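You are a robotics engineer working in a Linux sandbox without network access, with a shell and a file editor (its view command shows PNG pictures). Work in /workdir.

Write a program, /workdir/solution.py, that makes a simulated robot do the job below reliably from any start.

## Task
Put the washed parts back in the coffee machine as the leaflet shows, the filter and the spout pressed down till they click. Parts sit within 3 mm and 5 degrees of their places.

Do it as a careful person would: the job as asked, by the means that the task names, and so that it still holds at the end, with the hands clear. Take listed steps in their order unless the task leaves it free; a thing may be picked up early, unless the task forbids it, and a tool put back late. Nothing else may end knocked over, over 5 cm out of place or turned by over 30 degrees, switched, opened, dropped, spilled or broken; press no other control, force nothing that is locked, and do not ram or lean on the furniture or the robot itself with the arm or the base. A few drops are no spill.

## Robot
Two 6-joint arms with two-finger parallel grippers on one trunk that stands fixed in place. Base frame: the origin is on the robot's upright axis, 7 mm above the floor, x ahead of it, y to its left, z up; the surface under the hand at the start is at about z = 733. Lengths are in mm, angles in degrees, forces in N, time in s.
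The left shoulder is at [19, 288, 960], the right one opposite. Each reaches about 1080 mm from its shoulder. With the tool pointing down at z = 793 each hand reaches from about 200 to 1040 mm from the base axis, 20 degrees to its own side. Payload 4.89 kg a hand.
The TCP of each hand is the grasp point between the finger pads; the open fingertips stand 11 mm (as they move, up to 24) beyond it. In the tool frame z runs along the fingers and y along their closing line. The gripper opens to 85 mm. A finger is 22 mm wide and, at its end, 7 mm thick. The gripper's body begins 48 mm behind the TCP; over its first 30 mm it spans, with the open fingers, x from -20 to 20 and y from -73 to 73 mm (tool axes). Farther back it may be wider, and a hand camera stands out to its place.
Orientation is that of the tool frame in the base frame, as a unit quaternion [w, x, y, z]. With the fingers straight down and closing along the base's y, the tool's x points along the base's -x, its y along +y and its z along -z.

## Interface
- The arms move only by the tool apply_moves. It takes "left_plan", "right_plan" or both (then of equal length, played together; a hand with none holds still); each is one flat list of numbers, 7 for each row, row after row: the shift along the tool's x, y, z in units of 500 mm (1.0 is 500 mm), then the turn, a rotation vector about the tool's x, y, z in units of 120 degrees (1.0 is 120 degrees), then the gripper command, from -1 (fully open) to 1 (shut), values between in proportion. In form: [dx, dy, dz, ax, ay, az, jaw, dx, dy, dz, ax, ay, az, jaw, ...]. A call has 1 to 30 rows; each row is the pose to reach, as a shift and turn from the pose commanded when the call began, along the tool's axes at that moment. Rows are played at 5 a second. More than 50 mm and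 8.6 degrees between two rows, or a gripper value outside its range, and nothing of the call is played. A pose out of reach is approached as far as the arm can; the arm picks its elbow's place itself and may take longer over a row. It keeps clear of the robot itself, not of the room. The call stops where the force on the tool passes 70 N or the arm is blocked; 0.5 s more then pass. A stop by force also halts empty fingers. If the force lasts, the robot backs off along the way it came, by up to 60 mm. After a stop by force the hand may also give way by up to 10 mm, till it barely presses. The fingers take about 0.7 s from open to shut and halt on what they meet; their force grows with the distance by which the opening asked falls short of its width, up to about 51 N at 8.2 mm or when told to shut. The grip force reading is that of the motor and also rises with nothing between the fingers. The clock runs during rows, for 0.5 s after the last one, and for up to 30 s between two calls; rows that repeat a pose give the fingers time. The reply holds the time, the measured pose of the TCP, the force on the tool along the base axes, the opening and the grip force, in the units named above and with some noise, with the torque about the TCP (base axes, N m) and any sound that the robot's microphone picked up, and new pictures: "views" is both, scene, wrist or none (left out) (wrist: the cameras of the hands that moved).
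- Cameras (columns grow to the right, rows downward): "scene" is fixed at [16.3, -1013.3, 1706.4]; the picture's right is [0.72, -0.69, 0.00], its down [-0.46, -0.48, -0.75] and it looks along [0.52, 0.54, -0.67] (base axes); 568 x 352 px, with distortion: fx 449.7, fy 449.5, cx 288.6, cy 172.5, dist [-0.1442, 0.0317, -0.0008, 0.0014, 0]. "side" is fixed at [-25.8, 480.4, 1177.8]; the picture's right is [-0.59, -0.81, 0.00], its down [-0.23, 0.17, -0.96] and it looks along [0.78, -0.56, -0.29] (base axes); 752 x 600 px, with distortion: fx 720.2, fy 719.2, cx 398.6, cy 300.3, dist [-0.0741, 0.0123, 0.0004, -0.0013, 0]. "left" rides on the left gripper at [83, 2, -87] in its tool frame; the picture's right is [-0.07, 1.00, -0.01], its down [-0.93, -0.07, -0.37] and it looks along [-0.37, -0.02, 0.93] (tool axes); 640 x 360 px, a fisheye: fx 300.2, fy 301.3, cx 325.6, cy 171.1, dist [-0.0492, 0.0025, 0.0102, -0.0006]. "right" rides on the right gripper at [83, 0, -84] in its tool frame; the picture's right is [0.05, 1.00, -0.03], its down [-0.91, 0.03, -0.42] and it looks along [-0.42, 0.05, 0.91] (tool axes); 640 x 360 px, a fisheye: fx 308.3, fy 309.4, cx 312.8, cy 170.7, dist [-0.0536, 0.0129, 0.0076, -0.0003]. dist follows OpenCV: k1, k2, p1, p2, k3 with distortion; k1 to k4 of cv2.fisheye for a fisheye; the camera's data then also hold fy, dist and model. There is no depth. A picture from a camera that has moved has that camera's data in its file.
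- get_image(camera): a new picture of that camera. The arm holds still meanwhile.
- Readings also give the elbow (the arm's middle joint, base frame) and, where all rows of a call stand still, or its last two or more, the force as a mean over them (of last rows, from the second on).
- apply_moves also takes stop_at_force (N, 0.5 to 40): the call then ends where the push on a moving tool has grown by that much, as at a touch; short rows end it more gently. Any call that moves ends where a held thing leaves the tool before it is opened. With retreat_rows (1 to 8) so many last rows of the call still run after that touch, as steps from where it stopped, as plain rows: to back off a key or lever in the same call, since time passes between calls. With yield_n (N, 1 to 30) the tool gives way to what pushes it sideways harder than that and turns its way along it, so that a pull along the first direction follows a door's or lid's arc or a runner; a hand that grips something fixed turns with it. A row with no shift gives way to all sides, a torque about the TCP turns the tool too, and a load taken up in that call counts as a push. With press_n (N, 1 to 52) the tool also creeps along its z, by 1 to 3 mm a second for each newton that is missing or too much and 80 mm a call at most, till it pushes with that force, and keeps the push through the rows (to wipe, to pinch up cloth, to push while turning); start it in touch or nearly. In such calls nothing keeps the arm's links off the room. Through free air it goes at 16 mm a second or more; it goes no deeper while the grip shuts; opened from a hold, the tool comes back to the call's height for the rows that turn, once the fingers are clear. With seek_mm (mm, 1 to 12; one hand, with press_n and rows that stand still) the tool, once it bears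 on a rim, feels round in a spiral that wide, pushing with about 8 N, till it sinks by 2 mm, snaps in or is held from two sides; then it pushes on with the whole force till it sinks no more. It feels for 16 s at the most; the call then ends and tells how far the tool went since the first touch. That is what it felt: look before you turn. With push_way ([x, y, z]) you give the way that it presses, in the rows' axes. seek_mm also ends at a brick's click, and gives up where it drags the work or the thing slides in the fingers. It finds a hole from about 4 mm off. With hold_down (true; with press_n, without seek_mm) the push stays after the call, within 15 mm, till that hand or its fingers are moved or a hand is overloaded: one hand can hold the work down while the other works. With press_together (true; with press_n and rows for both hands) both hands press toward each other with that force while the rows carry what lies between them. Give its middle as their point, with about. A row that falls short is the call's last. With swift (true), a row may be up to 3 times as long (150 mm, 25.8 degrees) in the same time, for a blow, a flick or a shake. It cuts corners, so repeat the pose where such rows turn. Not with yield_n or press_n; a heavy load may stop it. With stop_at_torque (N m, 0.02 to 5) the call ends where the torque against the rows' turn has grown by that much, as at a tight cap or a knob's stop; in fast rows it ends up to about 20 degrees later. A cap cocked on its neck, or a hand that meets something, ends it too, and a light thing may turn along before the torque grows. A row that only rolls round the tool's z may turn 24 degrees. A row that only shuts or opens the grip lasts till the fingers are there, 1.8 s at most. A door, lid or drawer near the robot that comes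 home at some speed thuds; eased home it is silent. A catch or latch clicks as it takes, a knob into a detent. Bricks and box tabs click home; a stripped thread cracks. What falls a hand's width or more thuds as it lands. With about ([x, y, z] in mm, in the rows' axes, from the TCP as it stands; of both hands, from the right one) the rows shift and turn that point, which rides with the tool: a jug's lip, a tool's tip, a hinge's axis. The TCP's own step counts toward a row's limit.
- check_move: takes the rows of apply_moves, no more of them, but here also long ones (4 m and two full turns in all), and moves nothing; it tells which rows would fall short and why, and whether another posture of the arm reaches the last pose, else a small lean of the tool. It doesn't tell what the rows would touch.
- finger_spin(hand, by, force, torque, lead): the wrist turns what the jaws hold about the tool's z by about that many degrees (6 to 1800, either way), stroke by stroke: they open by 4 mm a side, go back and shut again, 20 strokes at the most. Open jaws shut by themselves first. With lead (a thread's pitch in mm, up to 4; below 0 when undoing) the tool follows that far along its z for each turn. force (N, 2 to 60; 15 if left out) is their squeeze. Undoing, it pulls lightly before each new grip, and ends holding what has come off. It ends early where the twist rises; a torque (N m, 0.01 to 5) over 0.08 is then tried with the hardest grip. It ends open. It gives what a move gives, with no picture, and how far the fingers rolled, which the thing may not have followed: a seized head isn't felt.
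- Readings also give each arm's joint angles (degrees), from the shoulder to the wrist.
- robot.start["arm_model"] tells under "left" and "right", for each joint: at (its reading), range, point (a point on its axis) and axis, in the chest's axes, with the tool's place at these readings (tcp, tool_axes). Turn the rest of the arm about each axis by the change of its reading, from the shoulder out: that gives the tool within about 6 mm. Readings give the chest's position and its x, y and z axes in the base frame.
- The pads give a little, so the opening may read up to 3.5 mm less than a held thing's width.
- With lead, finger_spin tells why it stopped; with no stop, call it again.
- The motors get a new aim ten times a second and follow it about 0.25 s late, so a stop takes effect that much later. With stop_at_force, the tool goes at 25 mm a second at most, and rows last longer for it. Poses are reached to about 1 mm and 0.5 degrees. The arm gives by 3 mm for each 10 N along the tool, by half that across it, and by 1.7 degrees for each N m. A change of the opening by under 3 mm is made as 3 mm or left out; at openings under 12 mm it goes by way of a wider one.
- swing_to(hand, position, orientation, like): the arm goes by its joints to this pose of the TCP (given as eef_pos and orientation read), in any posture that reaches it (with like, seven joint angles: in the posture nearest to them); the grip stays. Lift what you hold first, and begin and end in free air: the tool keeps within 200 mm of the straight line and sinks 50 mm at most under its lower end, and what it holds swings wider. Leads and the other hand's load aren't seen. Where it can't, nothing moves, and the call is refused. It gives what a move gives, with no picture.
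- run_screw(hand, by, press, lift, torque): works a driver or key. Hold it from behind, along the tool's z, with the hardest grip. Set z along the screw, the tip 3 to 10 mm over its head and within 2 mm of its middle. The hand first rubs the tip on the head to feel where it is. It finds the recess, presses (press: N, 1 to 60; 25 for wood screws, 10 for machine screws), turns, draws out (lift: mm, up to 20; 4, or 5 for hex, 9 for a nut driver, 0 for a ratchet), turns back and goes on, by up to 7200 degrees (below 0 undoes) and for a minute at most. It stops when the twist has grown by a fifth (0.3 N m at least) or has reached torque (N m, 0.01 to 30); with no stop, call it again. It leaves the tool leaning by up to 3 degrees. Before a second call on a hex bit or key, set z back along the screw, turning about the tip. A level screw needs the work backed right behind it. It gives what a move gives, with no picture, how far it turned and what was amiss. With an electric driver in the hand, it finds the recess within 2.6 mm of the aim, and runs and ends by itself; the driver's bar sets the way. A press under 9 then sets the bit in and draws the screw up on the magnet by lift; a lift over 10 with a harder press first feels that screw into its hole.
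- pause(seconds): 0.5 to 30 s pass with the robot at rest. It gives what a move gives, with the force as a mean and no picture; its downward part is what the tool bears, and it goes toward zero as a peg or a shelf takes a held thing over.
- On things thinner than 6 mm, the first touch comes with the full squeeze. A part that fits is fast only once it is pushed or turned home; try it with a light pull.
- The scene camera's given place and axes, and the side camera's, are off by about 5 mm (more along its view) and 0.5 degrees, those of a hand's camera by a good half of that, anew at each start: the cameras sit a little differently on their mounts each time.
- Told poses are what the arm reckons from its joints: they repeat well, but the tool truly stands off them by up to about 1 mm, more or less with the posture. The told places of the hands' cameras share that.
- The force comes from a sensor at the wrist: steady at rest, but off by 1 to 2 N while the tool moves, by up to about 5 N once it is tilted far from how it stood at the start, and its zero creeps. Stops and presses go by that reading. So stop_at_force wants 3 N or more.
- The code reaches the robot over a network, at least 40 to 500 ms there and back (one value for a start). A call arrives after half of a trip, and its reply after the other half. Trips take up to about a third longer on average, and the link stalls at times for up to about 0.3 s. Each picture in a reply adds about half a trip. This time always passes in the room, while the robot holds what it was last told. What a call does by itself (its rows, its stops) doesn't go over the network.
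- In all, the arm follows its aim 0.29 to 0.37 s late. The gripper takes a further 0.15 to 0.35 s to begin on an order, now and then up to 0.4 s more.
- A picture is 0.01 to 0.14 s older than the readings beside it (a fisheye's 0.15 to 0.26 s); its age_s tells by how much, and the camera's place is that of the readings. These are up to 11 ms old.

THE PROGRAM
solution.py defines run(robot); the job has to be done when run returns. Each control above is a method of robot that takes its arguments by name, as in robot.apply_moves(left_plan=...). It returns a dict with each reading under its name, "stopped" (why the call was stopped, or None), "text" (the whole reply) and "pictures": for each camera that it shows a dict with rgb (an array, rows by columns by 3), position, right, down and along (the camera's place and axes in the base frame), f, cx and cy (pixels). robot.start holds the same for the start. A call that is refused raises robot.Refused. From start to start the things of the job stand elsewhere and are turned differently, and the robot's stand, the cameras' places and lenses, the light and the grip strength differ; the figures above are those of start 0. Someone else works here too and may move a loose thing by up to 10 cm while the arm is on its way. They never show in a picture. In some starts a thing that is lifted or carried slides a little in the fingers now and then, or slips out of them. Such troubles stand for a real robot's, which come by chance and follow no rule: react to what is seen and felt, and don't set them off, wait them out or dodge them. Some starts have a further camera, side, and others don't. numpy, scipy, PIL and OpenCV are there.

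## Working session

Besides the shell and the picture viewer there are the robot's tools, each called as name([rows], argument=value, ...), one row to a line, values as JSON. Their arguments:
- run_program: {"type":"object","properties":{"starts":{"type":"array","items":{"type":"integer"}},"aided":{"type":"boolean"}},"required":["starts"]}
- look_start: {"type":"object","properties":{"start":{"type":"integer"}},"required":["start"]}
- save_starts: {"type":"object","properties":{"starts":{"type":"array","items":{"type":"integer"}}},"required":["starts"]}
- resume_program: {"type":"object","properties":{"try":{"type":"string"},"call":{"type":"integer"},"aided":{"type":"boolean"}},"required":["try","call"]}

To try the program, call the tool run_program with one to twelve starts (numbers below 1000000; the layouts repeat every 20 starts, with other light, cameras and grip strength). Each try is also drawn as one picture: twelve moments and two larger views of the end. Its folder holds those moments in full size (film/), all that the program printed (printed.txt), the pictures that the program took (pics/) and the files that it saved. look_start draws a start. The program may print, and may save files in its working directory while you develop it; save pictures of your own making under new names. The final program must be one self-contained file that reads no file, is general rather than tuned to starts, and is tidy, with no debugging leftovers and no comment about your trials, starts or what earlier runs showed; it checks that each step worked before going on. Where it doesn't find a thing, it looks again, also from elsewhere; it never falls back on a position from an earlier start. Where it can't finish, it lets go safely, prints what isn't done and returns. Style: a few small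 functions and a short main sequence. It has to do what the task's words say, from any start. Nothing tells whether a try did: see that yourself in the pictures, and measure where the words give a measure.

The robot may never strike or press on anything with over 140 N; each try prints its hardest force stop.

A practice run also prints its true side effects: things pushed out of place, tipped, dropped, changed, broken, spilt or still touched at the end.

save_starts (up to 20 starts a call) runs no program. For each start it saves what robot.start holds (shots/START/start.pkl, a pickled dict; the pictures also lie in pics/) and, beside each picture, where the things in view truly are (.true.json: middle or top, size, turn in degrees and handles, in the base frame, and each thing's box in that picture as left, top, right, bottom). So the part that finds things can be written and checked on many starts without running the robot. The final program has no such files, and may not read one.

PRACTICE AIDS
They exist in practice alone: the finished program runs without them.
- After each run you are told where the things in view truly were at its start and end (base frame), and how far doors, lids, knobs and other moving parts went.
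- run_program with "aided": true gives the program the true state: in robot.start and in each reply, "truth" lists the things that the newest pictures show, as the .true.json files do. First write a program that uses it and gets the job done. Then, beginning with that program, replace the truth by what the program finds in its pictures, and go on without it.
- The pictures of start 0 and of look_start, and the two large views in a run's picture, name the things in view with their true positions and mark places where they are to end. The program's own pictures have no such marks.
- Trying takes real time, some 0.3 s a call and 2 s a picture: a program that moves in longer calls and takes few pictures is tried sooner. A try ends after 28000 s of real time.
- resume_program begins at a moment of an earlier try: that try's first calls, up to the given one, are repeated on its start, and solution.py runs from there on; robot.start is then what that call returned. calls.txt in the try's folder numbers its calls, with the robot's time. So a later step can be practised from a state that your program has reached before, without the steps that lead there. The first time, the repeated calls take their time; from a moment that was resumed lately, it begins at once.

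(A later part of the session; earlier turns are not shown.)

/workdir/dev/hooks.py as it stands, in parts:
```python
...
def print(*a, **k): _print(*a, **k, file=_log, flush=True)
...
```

run_program(starts=[4000,4001,4002,4003,4004,4005,4006], aided=false)

```text
start 4000: the program ran to its end; ended at 1246 s after 400 calls; force stops 0; side effects: none; picture: runs/038_start4000/film.png
truly, at the start (base frame, mm): capsule bin middle [942.0, 126.0, 781.0], turned -46.0 degrees; drip tray middle [763.0, 252.0, 758.0], turned -70.0 degrees; cup grid middle [817.0, -532.0, 755.0], turned 84.0 degrees; water tank middle [828.0, -393.0, 810.0], turned -56.0 degrees; tank lid middle [657.0, -397.0, 755.0], turned 66.0 degrees; milk frother jug middle [684.0, 35.0, 787.0], turned -7.0 degrees; frother whisk middle [612.0, -113.0, 780.0], turned -9.0 degrees; frother lid middle [704.0, -281.0, 762.0], turned 121.0 degrees; capsule holder middle [824.0, 107.0, 773.0], turned 56.0 degrees; water filter middle [631.0, -544.0, 764.0], turned 121.0 degrees; coffee spout middle [727.0, 128.0, 768.0], turned 82.0 degrees
truly, at the end (base frame, mm): capsule bin middle [838.0, -116.0, 803.0], turned -99.0 degrees; drip tray middle [745.0, -100.0, 764.0], turned -99.0 degrees; cup grid middle [745.0, -100.0, 777.0], turned 81.0 degrees; water tank middle [862.0, -215.0, 820.0], turned -99.0 degrees; tank lid middle [862.0, -215.0, 884.0], turned 81.0 degrees; milk frother jug middle [896.0, -4.0, 809.0], turned -99.0 degrees; frother whisk middle [893.0, -20.0, 806.0], turned -115.0 degrees; frother lid middle [893.0, -21.0, 858.0], turned 45.0 degrees; capsule holder middle [893.0, -125.0, 905.0], turned -100.0 degrees; water filter middle [862.0,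 -215.0, 815.0], turned -98.0 degrees; coffee spout middle [798.0, -110.0, 888.0], turned -99.0 degrees; spring plug middle [315.0, -756.0, 773.0], turned 169.0 degrees; plug rest middle [316.0, -756.0, 755.0], turned -11.0 degrees

start 4001: the program ran to its end; ended at 1389 s after 448 calls; force stops 0; side effects: none; picture: runs/038_start4001/film.png
truly, at the start (base frame, mm): capsule bin middle [1039.0, 143.0, 774.0], turned 162.0 degrees; drip tray middle [894.0, -509.0, 751.0], turned -162.0 degrees; cup grid middle [654.0, -225.0, 748.0], turned -5.0 degrees; water tank middle [740.0, -496.0, 803.0], turned -72.0 degrees; tank lid middle [873.0, 323.0, 748.0], turned 47.0 degrees; milk frother jug middle [692.0, 12.0, 780.0], turned -155.0 degrees; frother whisk middle [677.0, -76.0, 773.0], turned -169.0 degrees; frother lid middle [627.0, -439.0, 755.0], turned -50.0 degrees; capsule holder middle [758.0, 74.0, 766.0], turned 106.0 degrees; water filter middle [800.0, -330.0, 757.0], turned -49.0 degrees; coffee spout middle [910.0, 108.0, 761.0], turned 178.0 degrees; coffee machine middle [849.0, -109.0, 821.0], turned -107.0 degrees
truly, at the end (base frame, mm): capsule bin middle [865.0, -122.0, 796.0], turned -107.0 degrees; drip tray middle [774.0, -93.0, 757.0], turned 73.0 degrees; cup grid middle [774.0, -93.0, 770.0], turned 73.0 degrees; water tank middle [874.0, -223.0, 813.0], turned -107.0 degrees; tank lid middle [873.0, -223.0, 877.0], turned 73.0 degrees; milk frother jug middle [937.0, -20.0, 802.0], turned -106.0 degrees; frother whisk middle [932.0, -36.0, 799.0], turned -149.0 degrees; frother lid middle [932.0, -36.0, 851.0], turned -134.0 degrees; capsule holder middle [918.0, -138.0, 898.0], turned -108.0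 degrees; water filter middle [874.0, -223.0, 808.0], turned -105.0 degrees; coffee spout middle [826.0, -110.0, 881.0], turned -108.0 degrees; spring plug middle [342.0, -770.0, 766.0], turned 173.0 degrees; plug rest middle [343.0, -770.0, 748.0], turned -7.0 degrees; blind roller middle [93.0, -720.0, 768.0], turned 173.0 degrees

start 4002: the program ran to its end; ended at 1558 s after 453 calls; force stops 0; side effects: none; picture: runs/038_start4002/film.png
truly, at the start (base frame, mm): capsule bin middle [666.0, 10.0, 771.0], turned 179.0 degrees; drip tray middle [678.0, -113.0, 748.0], turned 0.0 degrees; cup grid middle [807.0, -249.0, 744.0], turned 10.0 degrees; water tank middle [841.0, -362.0, 799.0], turned -79.0 degrees; tank lid middle [958.0, -193.0, 744.0], turned 70.0 degrees; milk frother jug middle [787.0, 303.0, 777.0], turned 164.0 degrees; frother whisk middle [704.0, 224.0, 770.0], turned -114.0 degrees; frother lid middle [954.0, 339.0, 752.0], turned 154.0 degrees; capsule holder middle [679.0, 338.0, 763.0], turned 147.0 degrees; water filter middle [694.0, 415.0, 754.0], turned -171.0 degrees; coffee spout middle [958.0, -342.0, 758.0], turned -161.0 degrees
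truly, at the end (base frame, mm): capsule bin middle [874.0, 12.0, 793.0], turned -85.0 degrees; drip tray middle [781.0, 3.0, 754.0], turned -85.0 degrees; cup grid middle [781.0, 3.0, 766.0], turned 96.0 degrees; water tank middle [923.0, -78.0, 809.0], turned -84.0 degrees; tank lid middle [923.0, -79.0, 873.0], turned 96.0 degrees; milk frother jug middle [903.0, 134.0, 799.0], turned -85.0 degrees; frother whisk middle [905.0, 117.0, 796.0], turned -49.0 degrees; frother lid middle [905.0, 117.0, 848.0], turned 127.0 degrees; capsule holder middle [930.0, 16.0, 895.0], turned -84.0 degrees; water filter middle [923.0, -78.0, 805.0], turned 82.0 degrees; coffee spout middle [835.0, 8.0, 878.0], turned -85.0 degrees; blind roller middle [235.0, -735.0, 764.0], turned -175.0 degrees; spring plug middle [489.0, -735.0, 762.0], turned -175.0 degrees; roller rest middle [235.0, -735.0, 742.0], turned -175.0 degrees; plug rest middle [490.0, -735.0, 744.0], turned 5.0 degrees

start 4003: the program ran to its end; ended at 1111 s after 359 calls; force stops 0; side effects: none; picture: runs/038_start4003/film.png
truly, at the start (base frame, mm): capsule bin middle [637.0, -357.0, 778.0], turned 3.0 degrees; drip tray middle [705.0, -443.0, 755.0], turned -20.0 degrees; cup grid middle [690.0, -563.0, 751.0], turned 115.0 degrees; water tank middle [712.0, -667.0, 806.0], turned 139.0 degrees; tank lid middle [843.0, -494.0, 751.0], turned -105.0 degrees; milk frother jug middle [916.0, 73.0, 784.0], turned -143.0 degrees; frother whisk middle [1032.0, -209.0, 777.0], turned 165.0 degrees; frother lid middle [670.0, -87.0, 759.0], turned 71.0 degrees; capsule holder middle [848.0, 187.0, 770.0], turned -126.0 degrees; water filter middle [574.0, -484.0, 761.0],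 turned 161.0 degrees; coffee spout middle [844.0, -37.0, 765.0], turned 78.0 degrees
truly, at the end (base frame, mm): capsule bin middle [836.0, -258.0, 800.0], turned -99.0 degrees; drip tray middle [744.0, -242.0, 761.0], turned -100.0 degrees; cup grid middle [744.0, -242.0, 773.0], turned 81.0 degrees; water tank middle [860.0, -358.0, 816.0], turned -99.0 degrees; tank lid middle [860.0, -357.0, 880.0], turned -99.0 degrees; milk frother jug middle [895.0, -146.0, 806.0], turned -99.0 degrees; frother whisk middle [893.0, -163.0, 803.0], turned 144.0 degrees; frother lid middle [892.0, -163.0, 855.0], turned -115.0 degrees; capsule holder middle [892.0, -268.0, 902.0], turned -99.0 degrees; water filter middle [860.0, -358.0, 812.0], turned 126.0 degrees; coffee spout middle [797.0, -252.0, 885.0], turned -99.0 degrees

start 4004: the program ran to its end; ended at 1109 s after 368 calls; force stops 0; side effects: none; picture: runs/038_start4004/film.png
truly, at the start (base frame, mm): capsule bin middle [634.0, 244.0, 775.0], turned -6.0 degrees; drip tray middle [777.0, -328.0, 752.0], turned -95.0 degrees; cup grid middle [718.0, -221.0, 749.0], turned 137.0 degrees; water tank middle [872.0, -196.0, 804.0], turned -70.0 degrees; tank lid middle [906.0, -325.0, 749.0], turned -135.0 degrees; milk frother jug middle [965.0, 288.0, 781.0], turned -35.0 degrees; frother whisk middle [883.0, 433.0, 774.0], turned 139.0 degrees; frother lid middle [664.0, 396.0, 756.0], turned -61.0 degrees; capsule holder middle [789.0, 315.0, 767.0], turned -7.0 degrees; water filter middle [664.0, -86.0, 758.0], turned 80.0 degrees; coffee spout middle [650.0, 90.0, 762.0], turned 2.0 degrees; coffee machine middle [846.0, 34.0, 822.0], turned -80.0 degrees
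truly, at the end (base frame, mm): capsule bin middle [865.0, 30.0, 797.0], turned -80.0 degrees; drip tray middle [772.0, 14.0, 758.0], turned -80.0 degrees; cup grid middle [772.0, 14.0, 771.0], turned 100.0 degrees; water tank middle [920.0, -56.0, 814.0], turned -80.0 degrees; tank lid middle [919.0, -56.0, 878.0], turned -80.0 degrees; milk frother jug middle [885.0, 154.0, 803.0], turned -81.0 degrees; frother whisk middle [888.0, 137.0, 800.0], turned 131.0 degrees; frother lid middle [888.0, 137.0, 852.0], turned 141.0 degrees; capsule holder middle [921.0, 39.0, 899.0], turned -81.0 degrees; water filter middle [920.0, -56.0, 810.0], turned -93.0 degrees; coffee spout middle [825.0, 23.0, 883.0], turned -80.0 degrees; blind roller middle [223.0, -699.0, 769.0], turned -176.0 degrees; spring plug middle [478.0, -702.0, 767.0], turned -176.0 degrees; roller rest middle [223.0, -699.0, 747.0], turned -176.0 degrees; plug rest middle [478.0, -702.0, 749.0], turned 4.0 degrees

start 4005: the program ran to its end; ended at 1308 s after 417 calls; force stops 0; side effects: none; picture: runs/038_start4005/film.png
truly, at the start (base frame, mm): capsule bin middle [960.0, 328.0, 773.0], turned 20.0 degrees; drip tray middle [725.0, -258.0, 750.0], turned 147.0 degrees; cup grid middle [848.0, 365.0, 746.0], turned -134.0 degrees; water tank middle [888.0, -491.0, 801.0], turned 27.0 degrees; tank lid middle [738.0, -401.0, 746.0], turned 32.0 degrees; milk frother jug middle [702.0, 107.0, 779.0], turned 8.0 degrees; frother whisk middle [870.0, 210.0, 772.0], turned -159.0 degrees; frother lid middle [893.0, -343.0, 754.0], turned -115.0 degrees; capsule holder middle [730.0, 350.0, 765.0], turned -166.0 degrees; water filter middle [970.0, -254.0, 756.0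], turned -76.0 degrees; coffee spout middle [712.0, 213.0, 760.0], turned 55.0 degrees; blue tin lid middle [724.0, 579.0, 746.0], turned -90.0 degrees; orange tin lid middle [798.0, 487.0, 746.0], turned -84.0 degrees; coffee machine middle [851.0, -30.0, 820.0], turned -145.0 degrees
truly, at the end (base frame, mm): capsule bin middle [855.0, -48.0, 795.0], turned -145.0 degrees; drip tray middle [802.0, 29.0, 756.0], turned 35.0 degrees; cup grid middle [802.0, 29.0, 768.0], turned -145.0 degrees; water tank middle [801.0, -134.0, 811.0], turned 35.0 degrees; tank lid middle [801.0, -134.0, 875.0], turned -145.0 degrees; milk frother jug middle [975.0, -13.0, 801.0], turned -145.0 degrees; frother whisk middle [961.0, -22.0, 798.0], turned 177.0 degrees; frother lid middle [961.0, -22.0, 850.0], turned -137.0 degrees; capsule holder middle [888.0, -95.0, 897.0], turned -146.0 degrees; water filter middle [801.0, -134.0, 807.0], turned -158.0 degrees; coffee spout middle [832.0, -15.0, 880.0], turned -145.0 degrees; spring plug middle [425.0, -724.0, 764.0], turned 178.0 degrees; blind roller middle [172.0, -697.0, 766.0], turned 178.0 degrees; plug rest middle [426.0, -724.0, 746.0], turned -2.0 degrees

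start 4006: the program ran to its end; ended at 1177 s after 381 calls; force stops 0; side effects: none; picture: runs/038_start4006/film.png
truly, at the start (base frame, mm): capsule bin middle [963.0, -194.0, 782.0], turned 61.0 degrees; drip tray middle [473.0, -842.0, 759.0], turned 153.0 degrees; cup grid middle [539.0, -579.0, 755.0], turned -158.0 degrees; water tank middle [527.0, -457.0, 810.0], turned -32.0 degrees; tank lid middle [623.0, -694.0, 755.0], turned 153.0 degrees; milk frother jug middle [879.0, -35.0, 788.0], turned -22.0 degrees; frother whisk middle [843.0, -188.0, 781.0], turned -1.0 degrees; frother lid middle [668.0, -248.0, 763.0], turned 141.0 degrees; capsule holder middle [645.0, -342.0, 774.0], turned 151.0 degrees; water filter middle [379.0, -698.0, 765.0], turned -167.0 degrees; coffee spout middle [922.0, -360.0, 769.0], turned -177.0 degrees; coffee machine middle [718.0, -498.0, 829.0], turned -86.0 degrees
truly, at the end (base frame, mm): capsule bin middle [736.0, -504.0, 804.0], turned -86.0 degrees; drip tray middle [642.0, -510.0, 765.0], turned -86.0 degrees; cup grid middle [642.0, -510.0, 777.0], turned 94.0 degrees; water tank middle [781.0, -596.0, 820.0], turned -86.0 degrees; tank lid middle [781.0, -596.0, 884.0], turned -86.0 degrees; milk frother jug middle [768.0, -383.0, 810.0], turned -85.0 degrees; frother whisk middle [769.0, -400.0, 807.0], turned -157.0 degrees; frother lid middle [769.0, -399.0, 859.0], turned -180.0 degrees; capsule holder middle [792.0, -501.0, 906.0], turned -86.0 degrees; water filter middle [781.0, -596.0, 816.0], turned 95.0 degrees; coffee spout middle [696.0, -507.0, 889.0], turned -86.0 degrees
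```

```bash
cd /workdir && ls runs/038_start4002 runs/038_start4002/film; for d in runs/038_*; do echo $d: $(cat $d/printed.txt | head -5); done; head -c 1200 runs/038_start4002/calls.txt; echo; grep -il "left the tool" runs/038_*/*.txt
```

```text
runs/038_start4002:
calls.txt
film
film.png
pics
printed.txt
solution.py

runs/038_start4002/film:
00_0s.png
01_40s.png
02_88s.png
03_161s.png
04_241s.png
05_339s.png
06_526s.png
07_744s.png
08_928s.png
09_1085s.png
10_1338s.png
11_1558s.png
runs/038_start4000:
runs/038_start4001:
runs/038_start4002:
runs/038_start4003:
runs/038_start4004:
runs/038_start4005:
runs/038_start4006:
1 4.1 s apply_moves
2 8.4 s apply_moves
3 10.1 s apply_moves
4 12.0 s apply_moves
5 16.3 s apply_moves
6 17.9 s apply_moves
7 21.6 s apply_moves
8 23.3 s apply_moves
9 26.6 s apply_moves
10 28.2 s apply_moves
11 32.8 s apply_moves
12 34.4 s apply_moves
13 37.9 s apply_moves
14 39.5 s apply_moves
15 43.2 s apply_moves
16 44.9 s apply_moves
17 50.2 s apply_moves
18 51.9 s apply_moves
19 57.0 s apply_moves
20 61.3 s apply_moves
21 62.9 s apply_moves
22 66.7 s apply_moves
23 68.4 s apply_moves
24 71.6 s apply_moves
25 73.3 s apply_moves
26 77.8 s apply_moves
27 79.5 s apply_moves
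28 83.0 s apply_moves
29 84.7 s apply_moves
30 88.3 s apply_moves
31 90.0 s apply_moves
32 95.2 s apply_moves
33 97.0 s apply_moves
34 107.7 s apply_moves
35 110.0 s apply_moves
36 112.6 s apply_moves
37 115.9 s apply_moves
38 142.9 s apply_moves
39 145.4 s apply_moves
40 152.2 s apply_moves
41 153.9 s apply_moves
42 156.4 s apply_moves
43 159.4 s apply_moves
44 161.1 s apply_moves
45 163.0 s apply_moves
46 165.5 s apply_moves
47 168.0 s apply_moves
48 176.8 s apply_moves
49 178.4 s apply_moves
50 180.9 s apply_moves
51 187.0 s apply_moves
52 193.1 s apply_moves
53 194.4 s apply_moves
54 196.7 s apply_moves
55
```

View /workdir/runs/038_start4002/film.png

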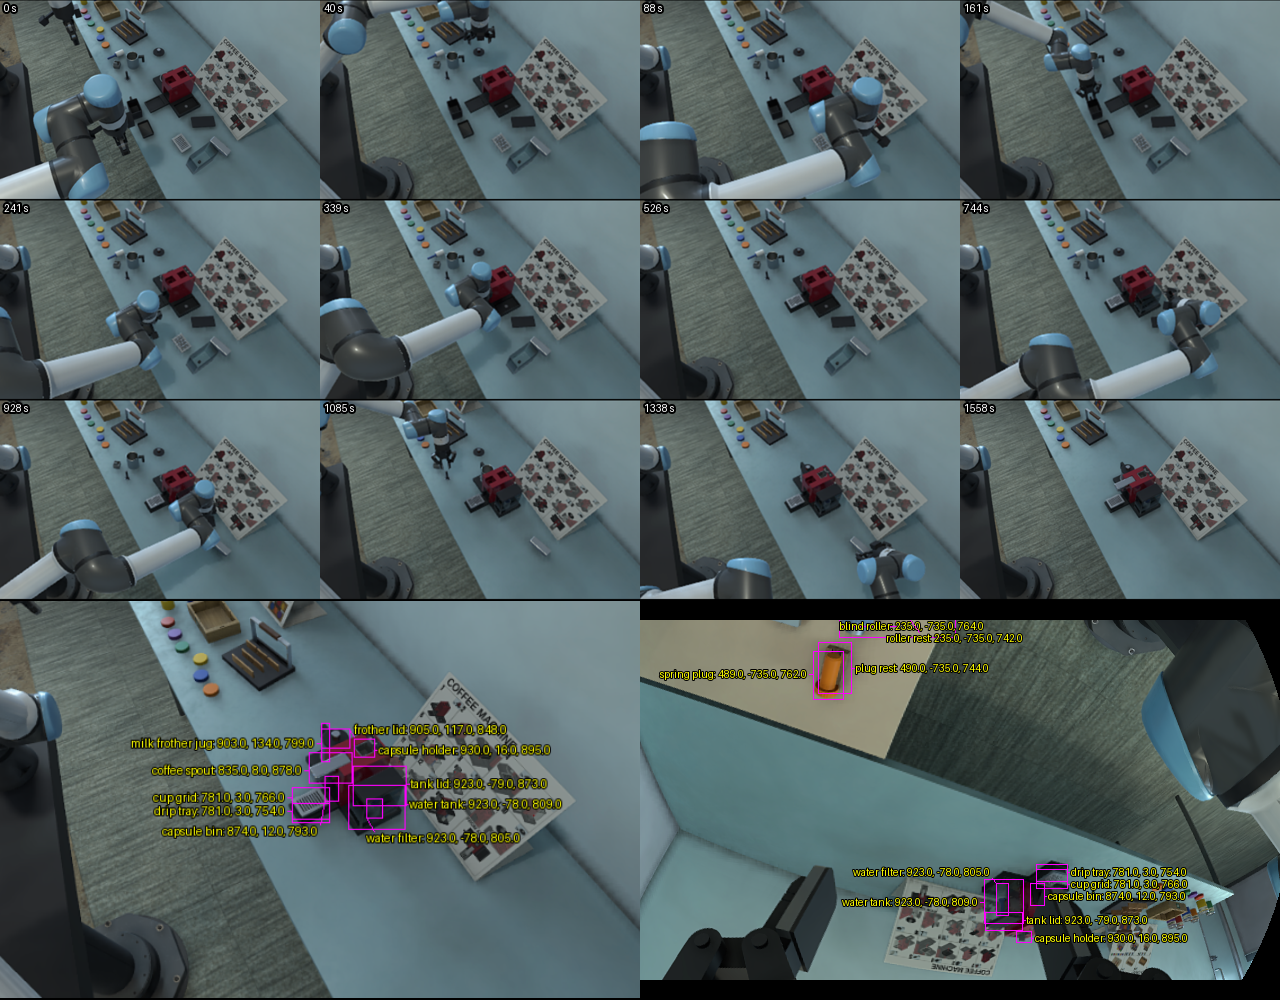

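run_program(starts=[4007,4008,4009,4010,4011,4012,4013], aided=false)

```text
start 4007: the program ran to its end; ended at 2717 s after 826 calls; force stops 0; side effects: none; picture: runs/039_start4007/film.png
truly, at the start (base frame, mm): capsule bin middle [660.0, 30.0, 771.0], turned -2.0 degrees; drip tray middle [674.0, -114.0, 748.0], turned 10.0 degrees; cup grid middle [878.0, -513.0, 744.0], turned -36.0 degrees; water tank middle [926.0, 205.0, 799.0], turned 148.0 degrees; tank lid middle [740.0, -536.0, 744.0], turned 120.0 degrees; milk frother jug middle [826.0, -347.0, 777.0], turned 37.0 degrees; frother whisk middle [841.0, 303.0, 770.0], turned -105.0 degrees; frother lid middle [803.0, 183.0, 752.0], turned -59.0 degrees; capsule holder middle [728.0, 202.0, 763.0], turned -7.0 degrees; water filter middle [707.0, -277.0, 754.0], turned 35.0 degrees; coffee spout middle [727.0, 301.0, 758.0], turned -75.0 degrees
truly, at the end (base frame, mm): capsule bin middle [869.0, -69.0, 793.0], turned -68.0 degrees; drip tray middle [781.0, -105.0, 754.0], turned 112.0 degrees; cup grid middle [781.0, -105.0, 766.0], turned -68.0 degrees; water tank middle [940.0, -142.0, 809.0], turned 113.0 degrees; tank lid middle [940.0, -142.0, 873.0], turned 112.0 degrees; milk frother jug middle [860.0, 55.0, 799.0], turned -66.0 degrees; frother whisk middle [866.0, 40.0, 796.0], turned -89.0 degrees; frother lid middle [866.0, 40.0, 848.0], turned 172.0 degrees; capsule holder middle [920.0, -48.0, 895.0], turned -67.0 degrees; water filter middle [940.0, -142.0, 805.0], turned -123.0 degrees; coffee spout middle [831.0, -84.0, 878.0], turned -68.0 degrees; spring plug middle [388.0, -762.0, 762.0], turned 177.0 degrees; plug rest middle [389.0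, -762.0, 744.0], turned -3.0 degrees; blind roller middle [136.0, -727.0, 764.0], turned 177.0 degrees

start 4008: the program ran to its end; ended at 1789 s after 577 calls; force stops 0; side effects: none; picture: runs/039_start4008/film.png
truly, at the start (base frame, mm): capsule bin middle [649.0, 63.0, 769.0], turned 7.0 degrees; drip tray middle [690.0, -473.0, 746.0], turned 138.0 degrees; cup grid middle [822.0, -480.0, 742.0], turned 72.0 degrees; water tank middle [823.0, -366.0, 797.0], turned 104.0 degrees; tank lid middle [860.0, -594.0, 742.0], turned -52.0 degrees; milk frother jug middle [896.0, 79.0, 775.0], turned 92.0 degrees; frother whisk middle [762.0, 166.0, 768.0], turned 121.0 degrees; frother lid middle [764.0, 85.0, 750.0], turned 47.0 degrees; capsule holder middle [1024.0, -65.0, 761.0], turned -123.0 degrees; water filter middle [656.0, -355.0, 752.0], turned -35.0 degrees; coffee spout middle [931.0, 182.0, 756.0], turned 102.0 degrees
truly, at the end (base frame, mm): capsule bin middle [837.0, -166.0, 791.0], turned -64.0 degrees; drip tray middle [752.0, -208.0, 752.0], turned 116.0 degrees; cup grid middle [752.0, -208.0, 764.0], turned 116.0 degrees; water tank middle [913.0, -233.0, 807.0], turned 116.0 degrees; tank lid middle [913.0, -234.0, 871.0], turned -64.0 degrees; milk frother jug middle [820.0, -42.0, 797.0], turned -64.0 degrees; frother whisk middle [827.0, -57.0, 794.0], turned 163.0 degrees; frother lid middle [827.0, -57.0, 846.0], turned -95.0 degrees; capsule holder middle [887.0, -141.0, 893.0], turned -64.0 degrees; water filter middle [913.0, -233.0, 803.0], turned -62.0 degrees; coffee spout middle [800.0, -184.0, 876.0], turned -64.0 degrees; spring plug middle [319.0, -827.0, 760.0], turned 174.0 degrees

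start 4009: the program ran to its end; ended at 1272 s after 396 calls; force stops 0; side effects: none; picture: runs/039_start4009/film.png
truly, at the start (base frame, mm): capsule bin middle [1012.0, 245.0, 779.0], turned 168.0 degrees; drip tray middle [700.0, -509.0, 756.0], turned -76.0 degrees; cup grid middle [689.0, -364.0, 753.0], turned 84.0 degrees; water tank middle [865.0, -348.0, 808.0], turned -105.0 degrees; tank lid middle [867.0, -526.0, 753.0], turned -70.0 degrees; milk frother jug middle [694.0, 91.0, 785.0], turned -160.0 degrees; frother whisk middle [629.0, -80.0, 778.0], turned 174.0 degrees; frother lid middle [857.0, 225.0, 760.0], turned 1.0 degrees; capsule holder middle [769.0, 232.0, 771.0], turned 75.0 degrees; water filter middle [864.0, -435.0, 762.0], turned -9.0 degrees; coffee spout middle [684.0, -8.0, 766.0], turned -125.0 degrees
truly, at the end (base frame, mm): capsule bin middle [847.0, -132.0, 801.0], turned -92.0 degrees; drip tray middle [752.0, -128.0, 762.0], turned -92.0 degrees; cup grid middle [752.0, -128.0, 775.0], turned 88.0 degrees; water tank middle [882.0, -228.0, 818.0], turned -92.0 degrees; tank lid middle [881.0, -228.0, 882.0], turned -92.0 degrees; milk frother jug middle [890.0, -15.0, 807.0], turned -92.0 degrees; frother whisk middle [890.0, -31.0, 804.0], turned 91.0 degrees; frother lid middle [889.0, -31.0, 858.0], turned -7.0 degrees; capsule holder middle [903.0, -135.0, 903.0], turned -92.0 degrees; water filter middle [882.0, -228.0, 813.0], turned -91.0 degrees; coffee spout middle [806.0, -131.0, 886.0], turned -92.0 degrees; spring plug middle [374.0, -792.0, 771.0], turned -126.0 degrees; plug rest middle [374.0, -791.0, 753.0], turned 54.0 degrees

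start 4010: the program ran to its end; ended at 1269 s after 380 calls; force stops 0; side effects: none; picture: runs/039_start4010/film.png
truly, at the start (base frame, mm): capsule bin middle [953.0, 271.0, 768.0], turned -109.0 degrees; drip tray middle [843.0, 330.0, 745.0], turned 85.0 degrees; cup grid middle [930.0, -323.0, 742.0], turned 94.0 degrees; water tank middle [741.0, -514.0, 797.0], turned 18.0 degrees; tank lid middle [802.0, -345.0, 742.0], turned 174.0 degrees; milk frother jug middle [871.0, 161.0, 774.0], turned 131.0 degrees; frother whisk middle [704.0, 315.0, 767.0], turned 47.0 degrees; frother lid middle [759.0, -201.0, 749.0], turned 120.0 degrees; capsule holder middle [642.0, 219.0, 760.0], turned 17.0 degrees; water filter middle [640.0, -227.0, 751.0], turned 59.0 degrees; coffee spout middle [679.0, 79.0, 755.0], turned 52.0 degrees
truly, at the end (base frame, mm): capsule bin middle [878.0, -62.0, 790.0], turned -77.0 degrees; drip tray middle [787.0, -83.0, 751.0], turned 102.0 degrees; cup grid middle [786.0, -82.0, 764.0], turned 102.0 degrees; water tank middle [938.0, -146.0, 807.0], turned 102.0 degrees; tank lid middle [938.0, -146.0, 871.0], turned 103.0 degrees; milk frother jug middle [893.0, 63.0, 796.0], turned -78.0 degrees; frother whisk middle [896.0, 47.0, 793.0], turned 126.0 degrees; frother lid middle [896.0, 47.0, 845.0], turned 136.0 degrees; capsule holder middle [934.0, -51.0, 892.0], turned -77.0 degrees; water filter middle [938.0, -146.0, 803.0], turned -137.0 degrees; coffee spout middle [840.0, -71.0, 876.0], turned -78.0 degrees; blind roller middle [219.0, -778.0, 762.0], turned -178.0 degrees; spring plug middle [473.0, -787.0, 760.0], turned -178.0 degrees; roller rest middle [219.0, -778.0, 740.0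], turned -178.0 degrees

start 4011: the program ran to its end; ended at 1410 s after 427 calls; force stops 0; side effects: none; picture: runs/039_start4011/film.png
truly, at the start (base frame, mm): capsule bin middle [644.0, 171.0, 777.0], turned 67.0 degrees; drip tray middle [693.0, -396.0, 754.0], turned 169.0 degrees; cup grid middle [802.0, -436.0, 751.0], turned -130.0 degrees; water tank middle [875.0, 314.0, 806.0], turned -79.0 degrees; tank lid middle [709.0, -279.0, 751.0], turned -91.0 degrees; milk frother jug middle [889.0, -251.0, 783.0], turned -80.0 degrees; frother whisk middle [815.0, 219.0, 776.0], turned -152.0 degrees; frother lid middle [684.0, 282.0, 758.0], turned -61.0 degrees; capsule holder middle [1055.0, 102.0, 769.0], turned -4.0 degrees; water filter middle [603.0, -120.0, 760.0], turned -150.0 degrees; coffee spout middle [626.0, 5.0, 764.0], turned 167.0 degrees
truly, at the end (base frame, mm): capsule bin middle [837.0, -14.0, 799.0], turned -33.0 degrees; drip tray middle [786.0, -92.0, 760.0], turned 146.0 degrees; cup grid middle [785.0, -92.0, 773.0], turned -34.0 degrees; water tank middle [938.0, -34.0, 816.0], turned -34.0 degrees; tank lid middle [938.0, -34.0, 880.0], turned 146.0 degrees; milk frother jug middle [761.0, 86.0, 805.0], turned -33.0 degrees; frother whisk middle [775.0, 76.0, 802.0], turned -124.0 degrees; frother lid middle [775.0, 77.0, 854.0], turned -153.0 degrees; capsule holder middle [869.0, 33.0, 901.0], turned -34.0 degrees; water filter middle [938.0, -34.0, 811.0], turned -143.0 degrees; coffee spout middle [815.0, -47.0, 884.0], turned -34.0 degrees; spring plug middle [434.0, -770.0, 769.0], turned -177.0 degrees; blind roller middle [179.0, -762.0, 771.0], turned -177.0 degrees; plug rest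 middle [434.0, -770.0, 751.0], turned 3.0 degrees; roller rest middle [179.0, -762.0, 749.0], turned -177.0 degrees

start 4012: the program ran to its end; ended at 1229 s after 381 calls; force stops 0; side effects: none; picture: runs/039_start4012/film.png
truly, at the start (base frame, mm): capsule bin middle [751.0, 82.0, 773.0], turned -94.0 degrees; drip tray middle [648.0, -425.0, 750.0], turned 136.0 degrees; cup grid middle [712.0, -284.0, 747.0], turned 111.0 degrees; water tank middle [926.0, 108.0, 802.0], turned 96.0 degrees; tank lid middle [880.0, -350.0, 747.0], turned -54.0 degrees; milk frother jug middle [842.0, -610.0, 779.0], turned -131.0 degrees; frother whisk middle [914.0, 286.0, 772.0], turned 10.0 degrees; frother lid middle [780.0, 236.0, 754.0], turned -147.0 degrees; capsule holder middle [722.0, 312.0, 765.0], turned -179.0 degrees; water filter middle [782.0, -363.0, 756.0], turned 104.0 degrees; coffee spout middle [689.0, -96.0, 760.0], turned -10.0 degrees
truly, at the end (base frame, mm): capsule bin middle [889.0, -127.0, 795.0], turned -96.0 degrees; drip tray middle [796.0, -116.0, 756.0], turned 84.0 degrees; cup grid middle [795.0, -116.0, 769.0], turned 84.0 degrees; water tank middle [918.0, -224.0, 812.0], turned 84.0 degrees; tank lid middle [918.0, -224.0, 876.0], turned -96.0 degrees; milk frother jug middle [940.0, -12.0, 801.0], turned -96.0 degrees; frother whisk middle [939.0, -28.0, 798.0], turned -22.0 degrees; frother lid middle [938.0, -28.0, 850.0], turned -129.0 degrees; capsule holder middle [945.0, -132.0, 897.0], turned -96.0 degrees; water filter middle [918.0, -224.0, 807.0], turned -97.0 degrees; coffee spout middle [849.0, -122.0, 880.0], turned -96.0 degrees; spring plug middle [371.0, -821.0, 765.0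], turned 157.0 degrees; blind roller middle [131.0, -736.0, 767.0], turned 174.0 degrees; plug rest middle [371.0, -821.0, 747.0], turned -23.0 degrees

start 4013: the program ran to its end; ended at 1345 s after 420 calls; force stops 0; side effects: none; picture: runs/039_start4013/film.png
truly, at the start (base frame, mm): capsule bin middle [714.0, 210.0, 780.0], turned 85.0 degrees; drip tray middle [879.0, -536.0, 757.0], turned -60.0 degrees; cup grid middle [874.0, -364.0, 753.0], turned 55.0 degrees; water tank middle [932.0, -265.0, 808.0], turned -68.0 degrees; tank lid middle [744.0, -298.0, 753.0], turned -49.0 degrees; milk frother jug middle [956.0, 367.0, 786.0], turned -129.0 degrees; frother whisk middle [738.0, 355.0, 779.0], turned -47.0 degrees; frother lid middle [823.0, 336.0, 761.0], turned 88.0 degrees; capsule holder middle [839.0, 240.0, 772.0], turned -41.0 degrees; water filter middle [761.0, -424.0, 763.0], turned -173.0 degrees; coffee spout middle [710.0, 80.0, 767.0], turned -81.0 degrees; orange tin lid middle [751.0, 517.0, 753.0], turned -112.0 degrees
truly, at the end (base frame, mm): capsule bin middle [881.0, -44.0, 802.0], turned -78.0 degrees; drip tray middle [788.0, -62.0, 763.0], turned -78.0 degrees; cup grid middle [788.0, -63.0, 775.0], turned -79.0 degrees; water tank middle [939.0, -128.0, 818.0], turned -78.0 degrees; tank lid middle [938.0, -128.0, 882.0], turned -78.0 degrees; milk frother jug middle [895.0, 81.0, 808.0], turned -79.0 degrees; frother whisk middle [897.0, 65.0, 805.0], turned 28.0 degrees; frother lid middle [898.0, 65.0, 857.0], turned 103.0 degrees; capsule holder middle [936.0, -32.0, 904.0], turned -78.0 degrees; water filter middle [939.0, -128.0, 814.0], turned -92.0 degrees; coffee spout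 middle [841.0, -52.0, 887.0], turned -78.0 degrees; spring plug middle [431.0, -735.0, 771.0], turned 178.0 degrees; blind roller middle [178.0, -705.0, 773.0], turned 178.0 degrees; plug rest middle [431.0, -735.0, 753.0], turned -2.0 degrees; roller rest middle [178.0, -705.0, 751.0], turned 178.0 degrees
```

```bash
cd /workdir; for d in runs/039_*; do echo $d: $(cat $d/printed.txt | head -5) $(ls $d/pics | wc -l); done; ls runs/039_start4007/pics | head -20
```

```text
runs/039_start4007: 566
runs/039_start4008: 380
runs/039_start4009: 236
runs/039_start4010: 224
runs/039_start4011: 266
runs/039_start4012: 224
runs/039_start4013: 266
000_left.json
000_left.png
000_right.json
000_right.png
000_scene.json
000_scene.png
000_side.json
000_side.png
004_left.json
004_left.png
005_right.json
005_right.png
008_left.json
008_left.png
010_left.json
010_left.png
013_left.json
013_left.png
016_left.json
016_left.png
```

View /workdir/runs/039_start4007/film.png

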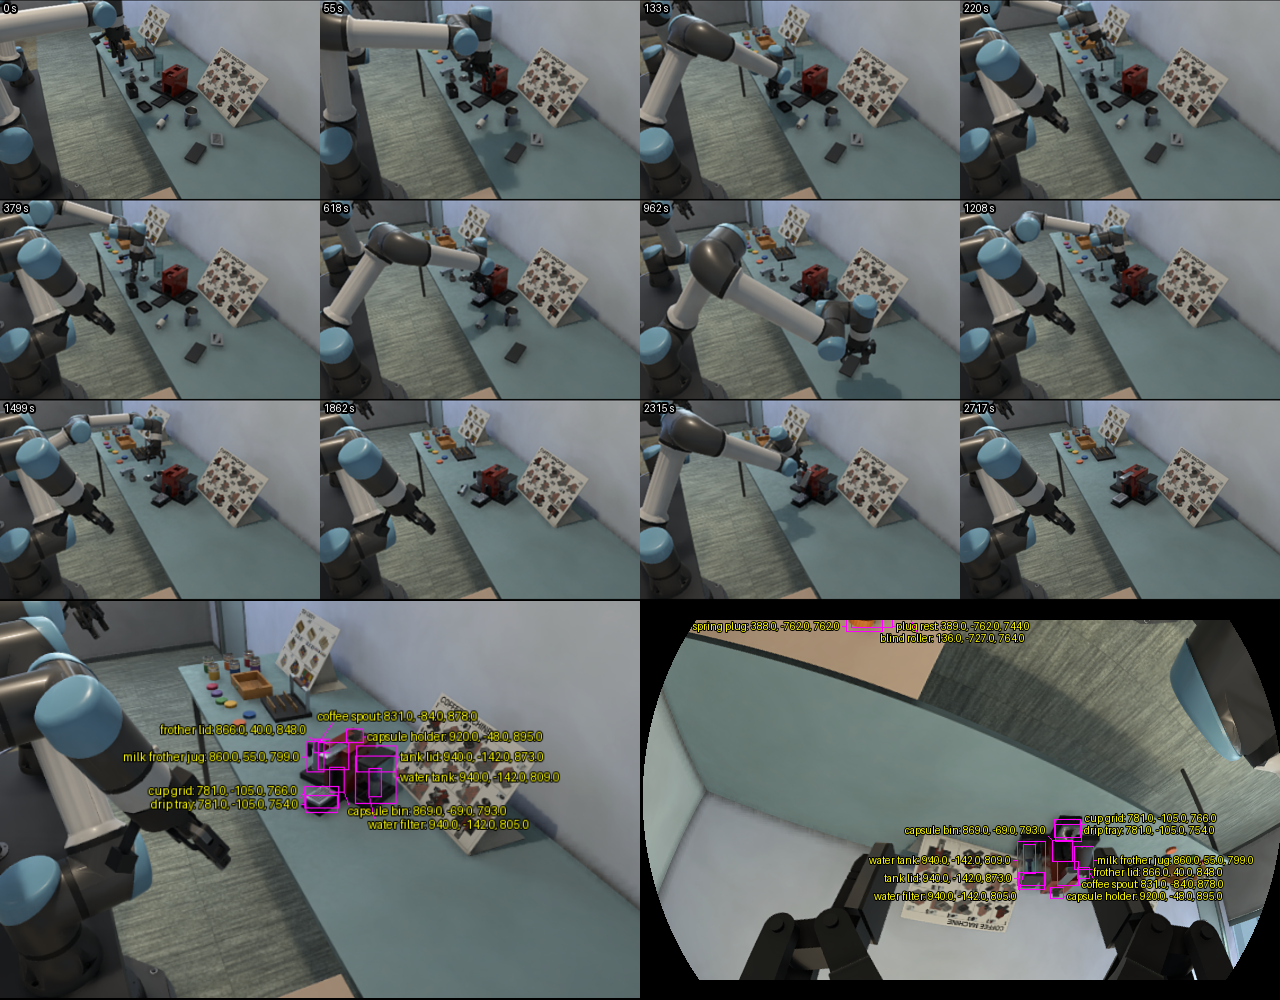

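```bash
cd /workdir && cat > dev/mont.py <<'E'
"""contact sheet of a try's own pictures: mont.py RUN first last [every] [cols] [width]"""
import sys,glob,os,cv2,numpy as np
d=glob.glob('/workdir/runs/'+sys.argv[1])[0]; a,b=map(int,sys.argv[2:4]); ev,cols,w=([*map(int,sys.argv[4:])]+[1,5,320][len(sys.argv)-4:])
fs=[f for f in sorted(glob.glob(d+'/pics/*.png')) if a<=int(os.path.basename(f).split('_')[0])<=b][::ev]
h=w*9//16; ims=[]
for f in fs:
    im=cv2.resize(cv2.imread(f),(w,h),interpolation=cv2.INTER_AREA); cv2.putText(im,os.path.basename(f)[:5],(3,14),0,.5,(0,255,255),1); ims.append(im)
ims+=[np.zeros_like(ims[0])]*(-len(ims)%cols)
cv2.imwrite('/workdir/pics/mont.png',np.vstack([np.hstack(ims[i:i+cols]) for i in range(0,len(ims),cols)])); print(len(fs))
E
python3 - <<'E'
import glob,os
for r in ['039_start4007','039_start4008']:
    t={int(l.split()[0]):float(l.split()[1]) for l in open(f'/workdir/runs/{r}/calls.txt')}
    print(r,' '.join(f"{n}{os.path.basename(f).split('_')[1][0]}" for f in sorted(glob.glob(f'/workdir/runs/{r}/pics/*.png')) for n in [int(os.path.basename(f).split('_')[0])] if n))
    print({n:t[n] for n in range(50,len(t),50)})
E
python3 dev/mont.py 039_start4007 520 790 2 7 228
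```

```text
039_start4007 4l 5r 8l 10l 13l 16l 18l 21l 24l 28r 31r 34r 37r 39r 42r 45r 54r 57r 64r 70r 76r 91r 96l 98l 101l 103l 105l 108l 110l 114r 116r 119r 121r 123r 126r 128r 133l 137l 140l 142l 145l 147l 150l 152l 154l 158l 160l 162l 167r 170r 176r 183r 187r 189r 192r 195r 201r 209r 211r 213r 215r 218r 225r 232r 235r 239r 245l 248l 256l 263l 265l 269l 273r 276r 286r 288r 291r 298r 303r 305r 307r 315r 319l 321l 323l 325l 327l 329l 332l 335r 337r 339r 341r 343r 345r 347r 350r 352r 356r 358r 360r 362r 365r 368r 375r 380r 382r 384r 388r 391r 398r 405r 409r 412r 415r 417r 422l 425l 432l 439l 441l 443l 445l 447l 449l 452l 459l 466l 469l 472l 474l 476l 478l 482l 492l 494l 496l 498l 500l 502l 504l 508r 510r 512r 514r 516r 518r 520r 524l 527l 531l 533l 535l 537l 539l 542l 549l 554l 556l 559l 561l 564l 569r 572r 578r 583r 587r 590r 595l 598l 600l 603l 606l 618l 620l 622l 624l 626l 628l 630l 633r 635r 637r 639r 641r 643r 645r 649l 651l 654l 656l 659l 661l 663l 665l 667l 671l 674l 683l 685l 687l 689l 693r 698l 700l 702l 704l 706l 709l 711l 714r 716r 718r 720r 722r 724r 726r 729l 732l 734l 736l 738l 742l 744l 746l 748l 752r 755r 761r 767r 770r 773r 775r 777r 779r 782r 788l 790l 792l 794l 796l 798l 800l 803r 805r 807r 809r 811r 813r 816r 818r 820r 822r 825r 827r 829r 832r 834r 837r 839r 842r 848r 853r 855r 857r 865r 867r 869r 870r 872r 875r 876r 878r 880r 882r 884r 885r 887r 889r
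{50: 154.8, 100: 282.4, 150: 503.0, 200: 648.4, 250: 795.4, 300: 938.5, 350: 1127.9, 400: 1265.8, 450: 1410.5, 500: 1579.5, 550: 1737.5, 600: 1906.0, 650: 2097.5, 700: 2298.6, 750: 2441.4, 800: 2639.5}
039_start4008 4l 5r 8l 10l 13l 16l 18l 21l 24l 28r 31r 33r 36r 39r 42r 45r 54r 57r 65r 74r 77r 79r 82r 85r 93r 101r 103r 106r 108r 112r 120r 128r 132r 134r 138r 141r 147r 154r 157r 159r 164r 167r 178r 182r 185r 192r 197r 201r 203r 213r 216r 223r 228r 231r 233r 239l 242l 249l 256l 259l 261l 263l 266l 268l 272l 278l 280l 282l 284l 287l 289l 291l 294r 296r 298r 300r 303r 305r 307r 309r 312r 315r 317r 319r 321r 327l 329l 332l 335l 337l 339l 342l 344l 347l 349l 351l 353l 355l 358l 360l 363l 365l 367l 369l 371l 375l 377l 379l 381l 383l 386l 393l 398l 401l 404l 406l 409l 414r 417r 424r 430r 432r 434r 436r 438r 443l 446l 456l 458l 461l 469l 475r 478r 484r 491r 495r 497r 505l 507l 509l 511l 513l 515l 517l 521r 523r 525r 527r 529r 531r 533r 537l 540l 542l 545l 547l 549l 551l 554l 557l 559l 562l 571l 573l 575l 577l 582r 585r 592r 597r 599r 602r 608r 611r 613r 614r 617r 620r 621r 623r 625r 627r 629r 630r 632r 635r
{50: 159.0, 100: 295.8, 150: 442.6, 200: 586.2, 250: 724.6, 300: 899.8, 350: 1054.2, 400: 1214.2, 450: 1366.5, 500: 1554.4, 550: 1706.9}
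46
```

View /workdir/pics/mont.png

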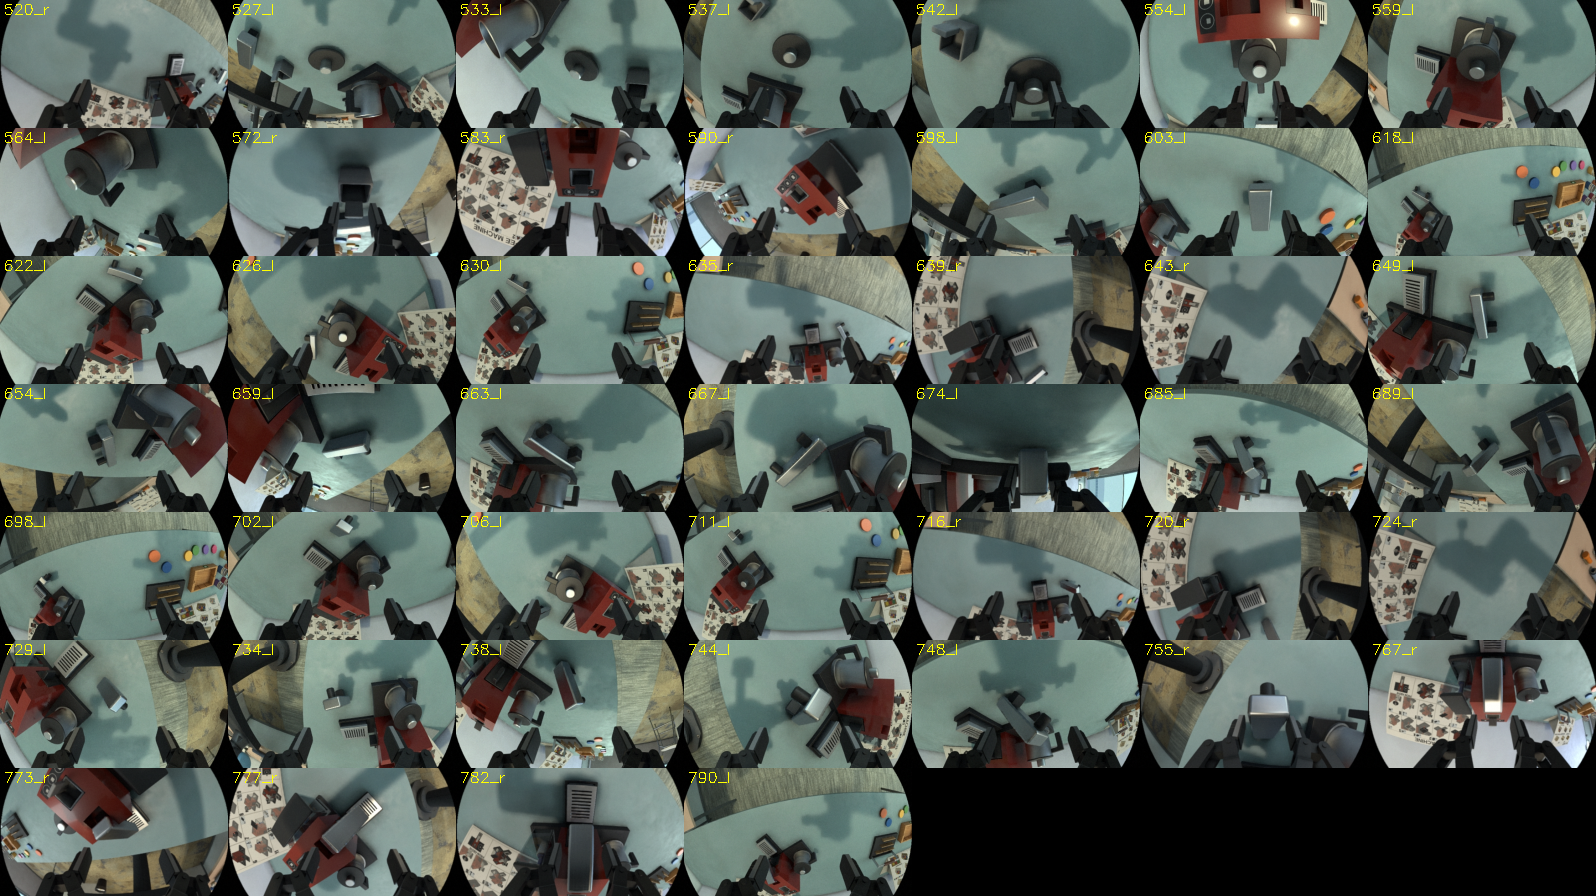

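```bash
cd /workdir && python3 dev/mont.py 039_start4007 816 889 1 7 228 && cp pics/mont.png pics/m1.png && python3 dev/mont.py 039_start4007 54 187 2 7 228 && cp pics/mont.png pics/m2.png && python3 -c "
import cv2,numpy as np
cv2.imwrite('pics/mont.png',np.vstack([cv2.imread('pics/m1.png'),cv2.imread('pics/m2.png')]))"
```

```text
30
19
```

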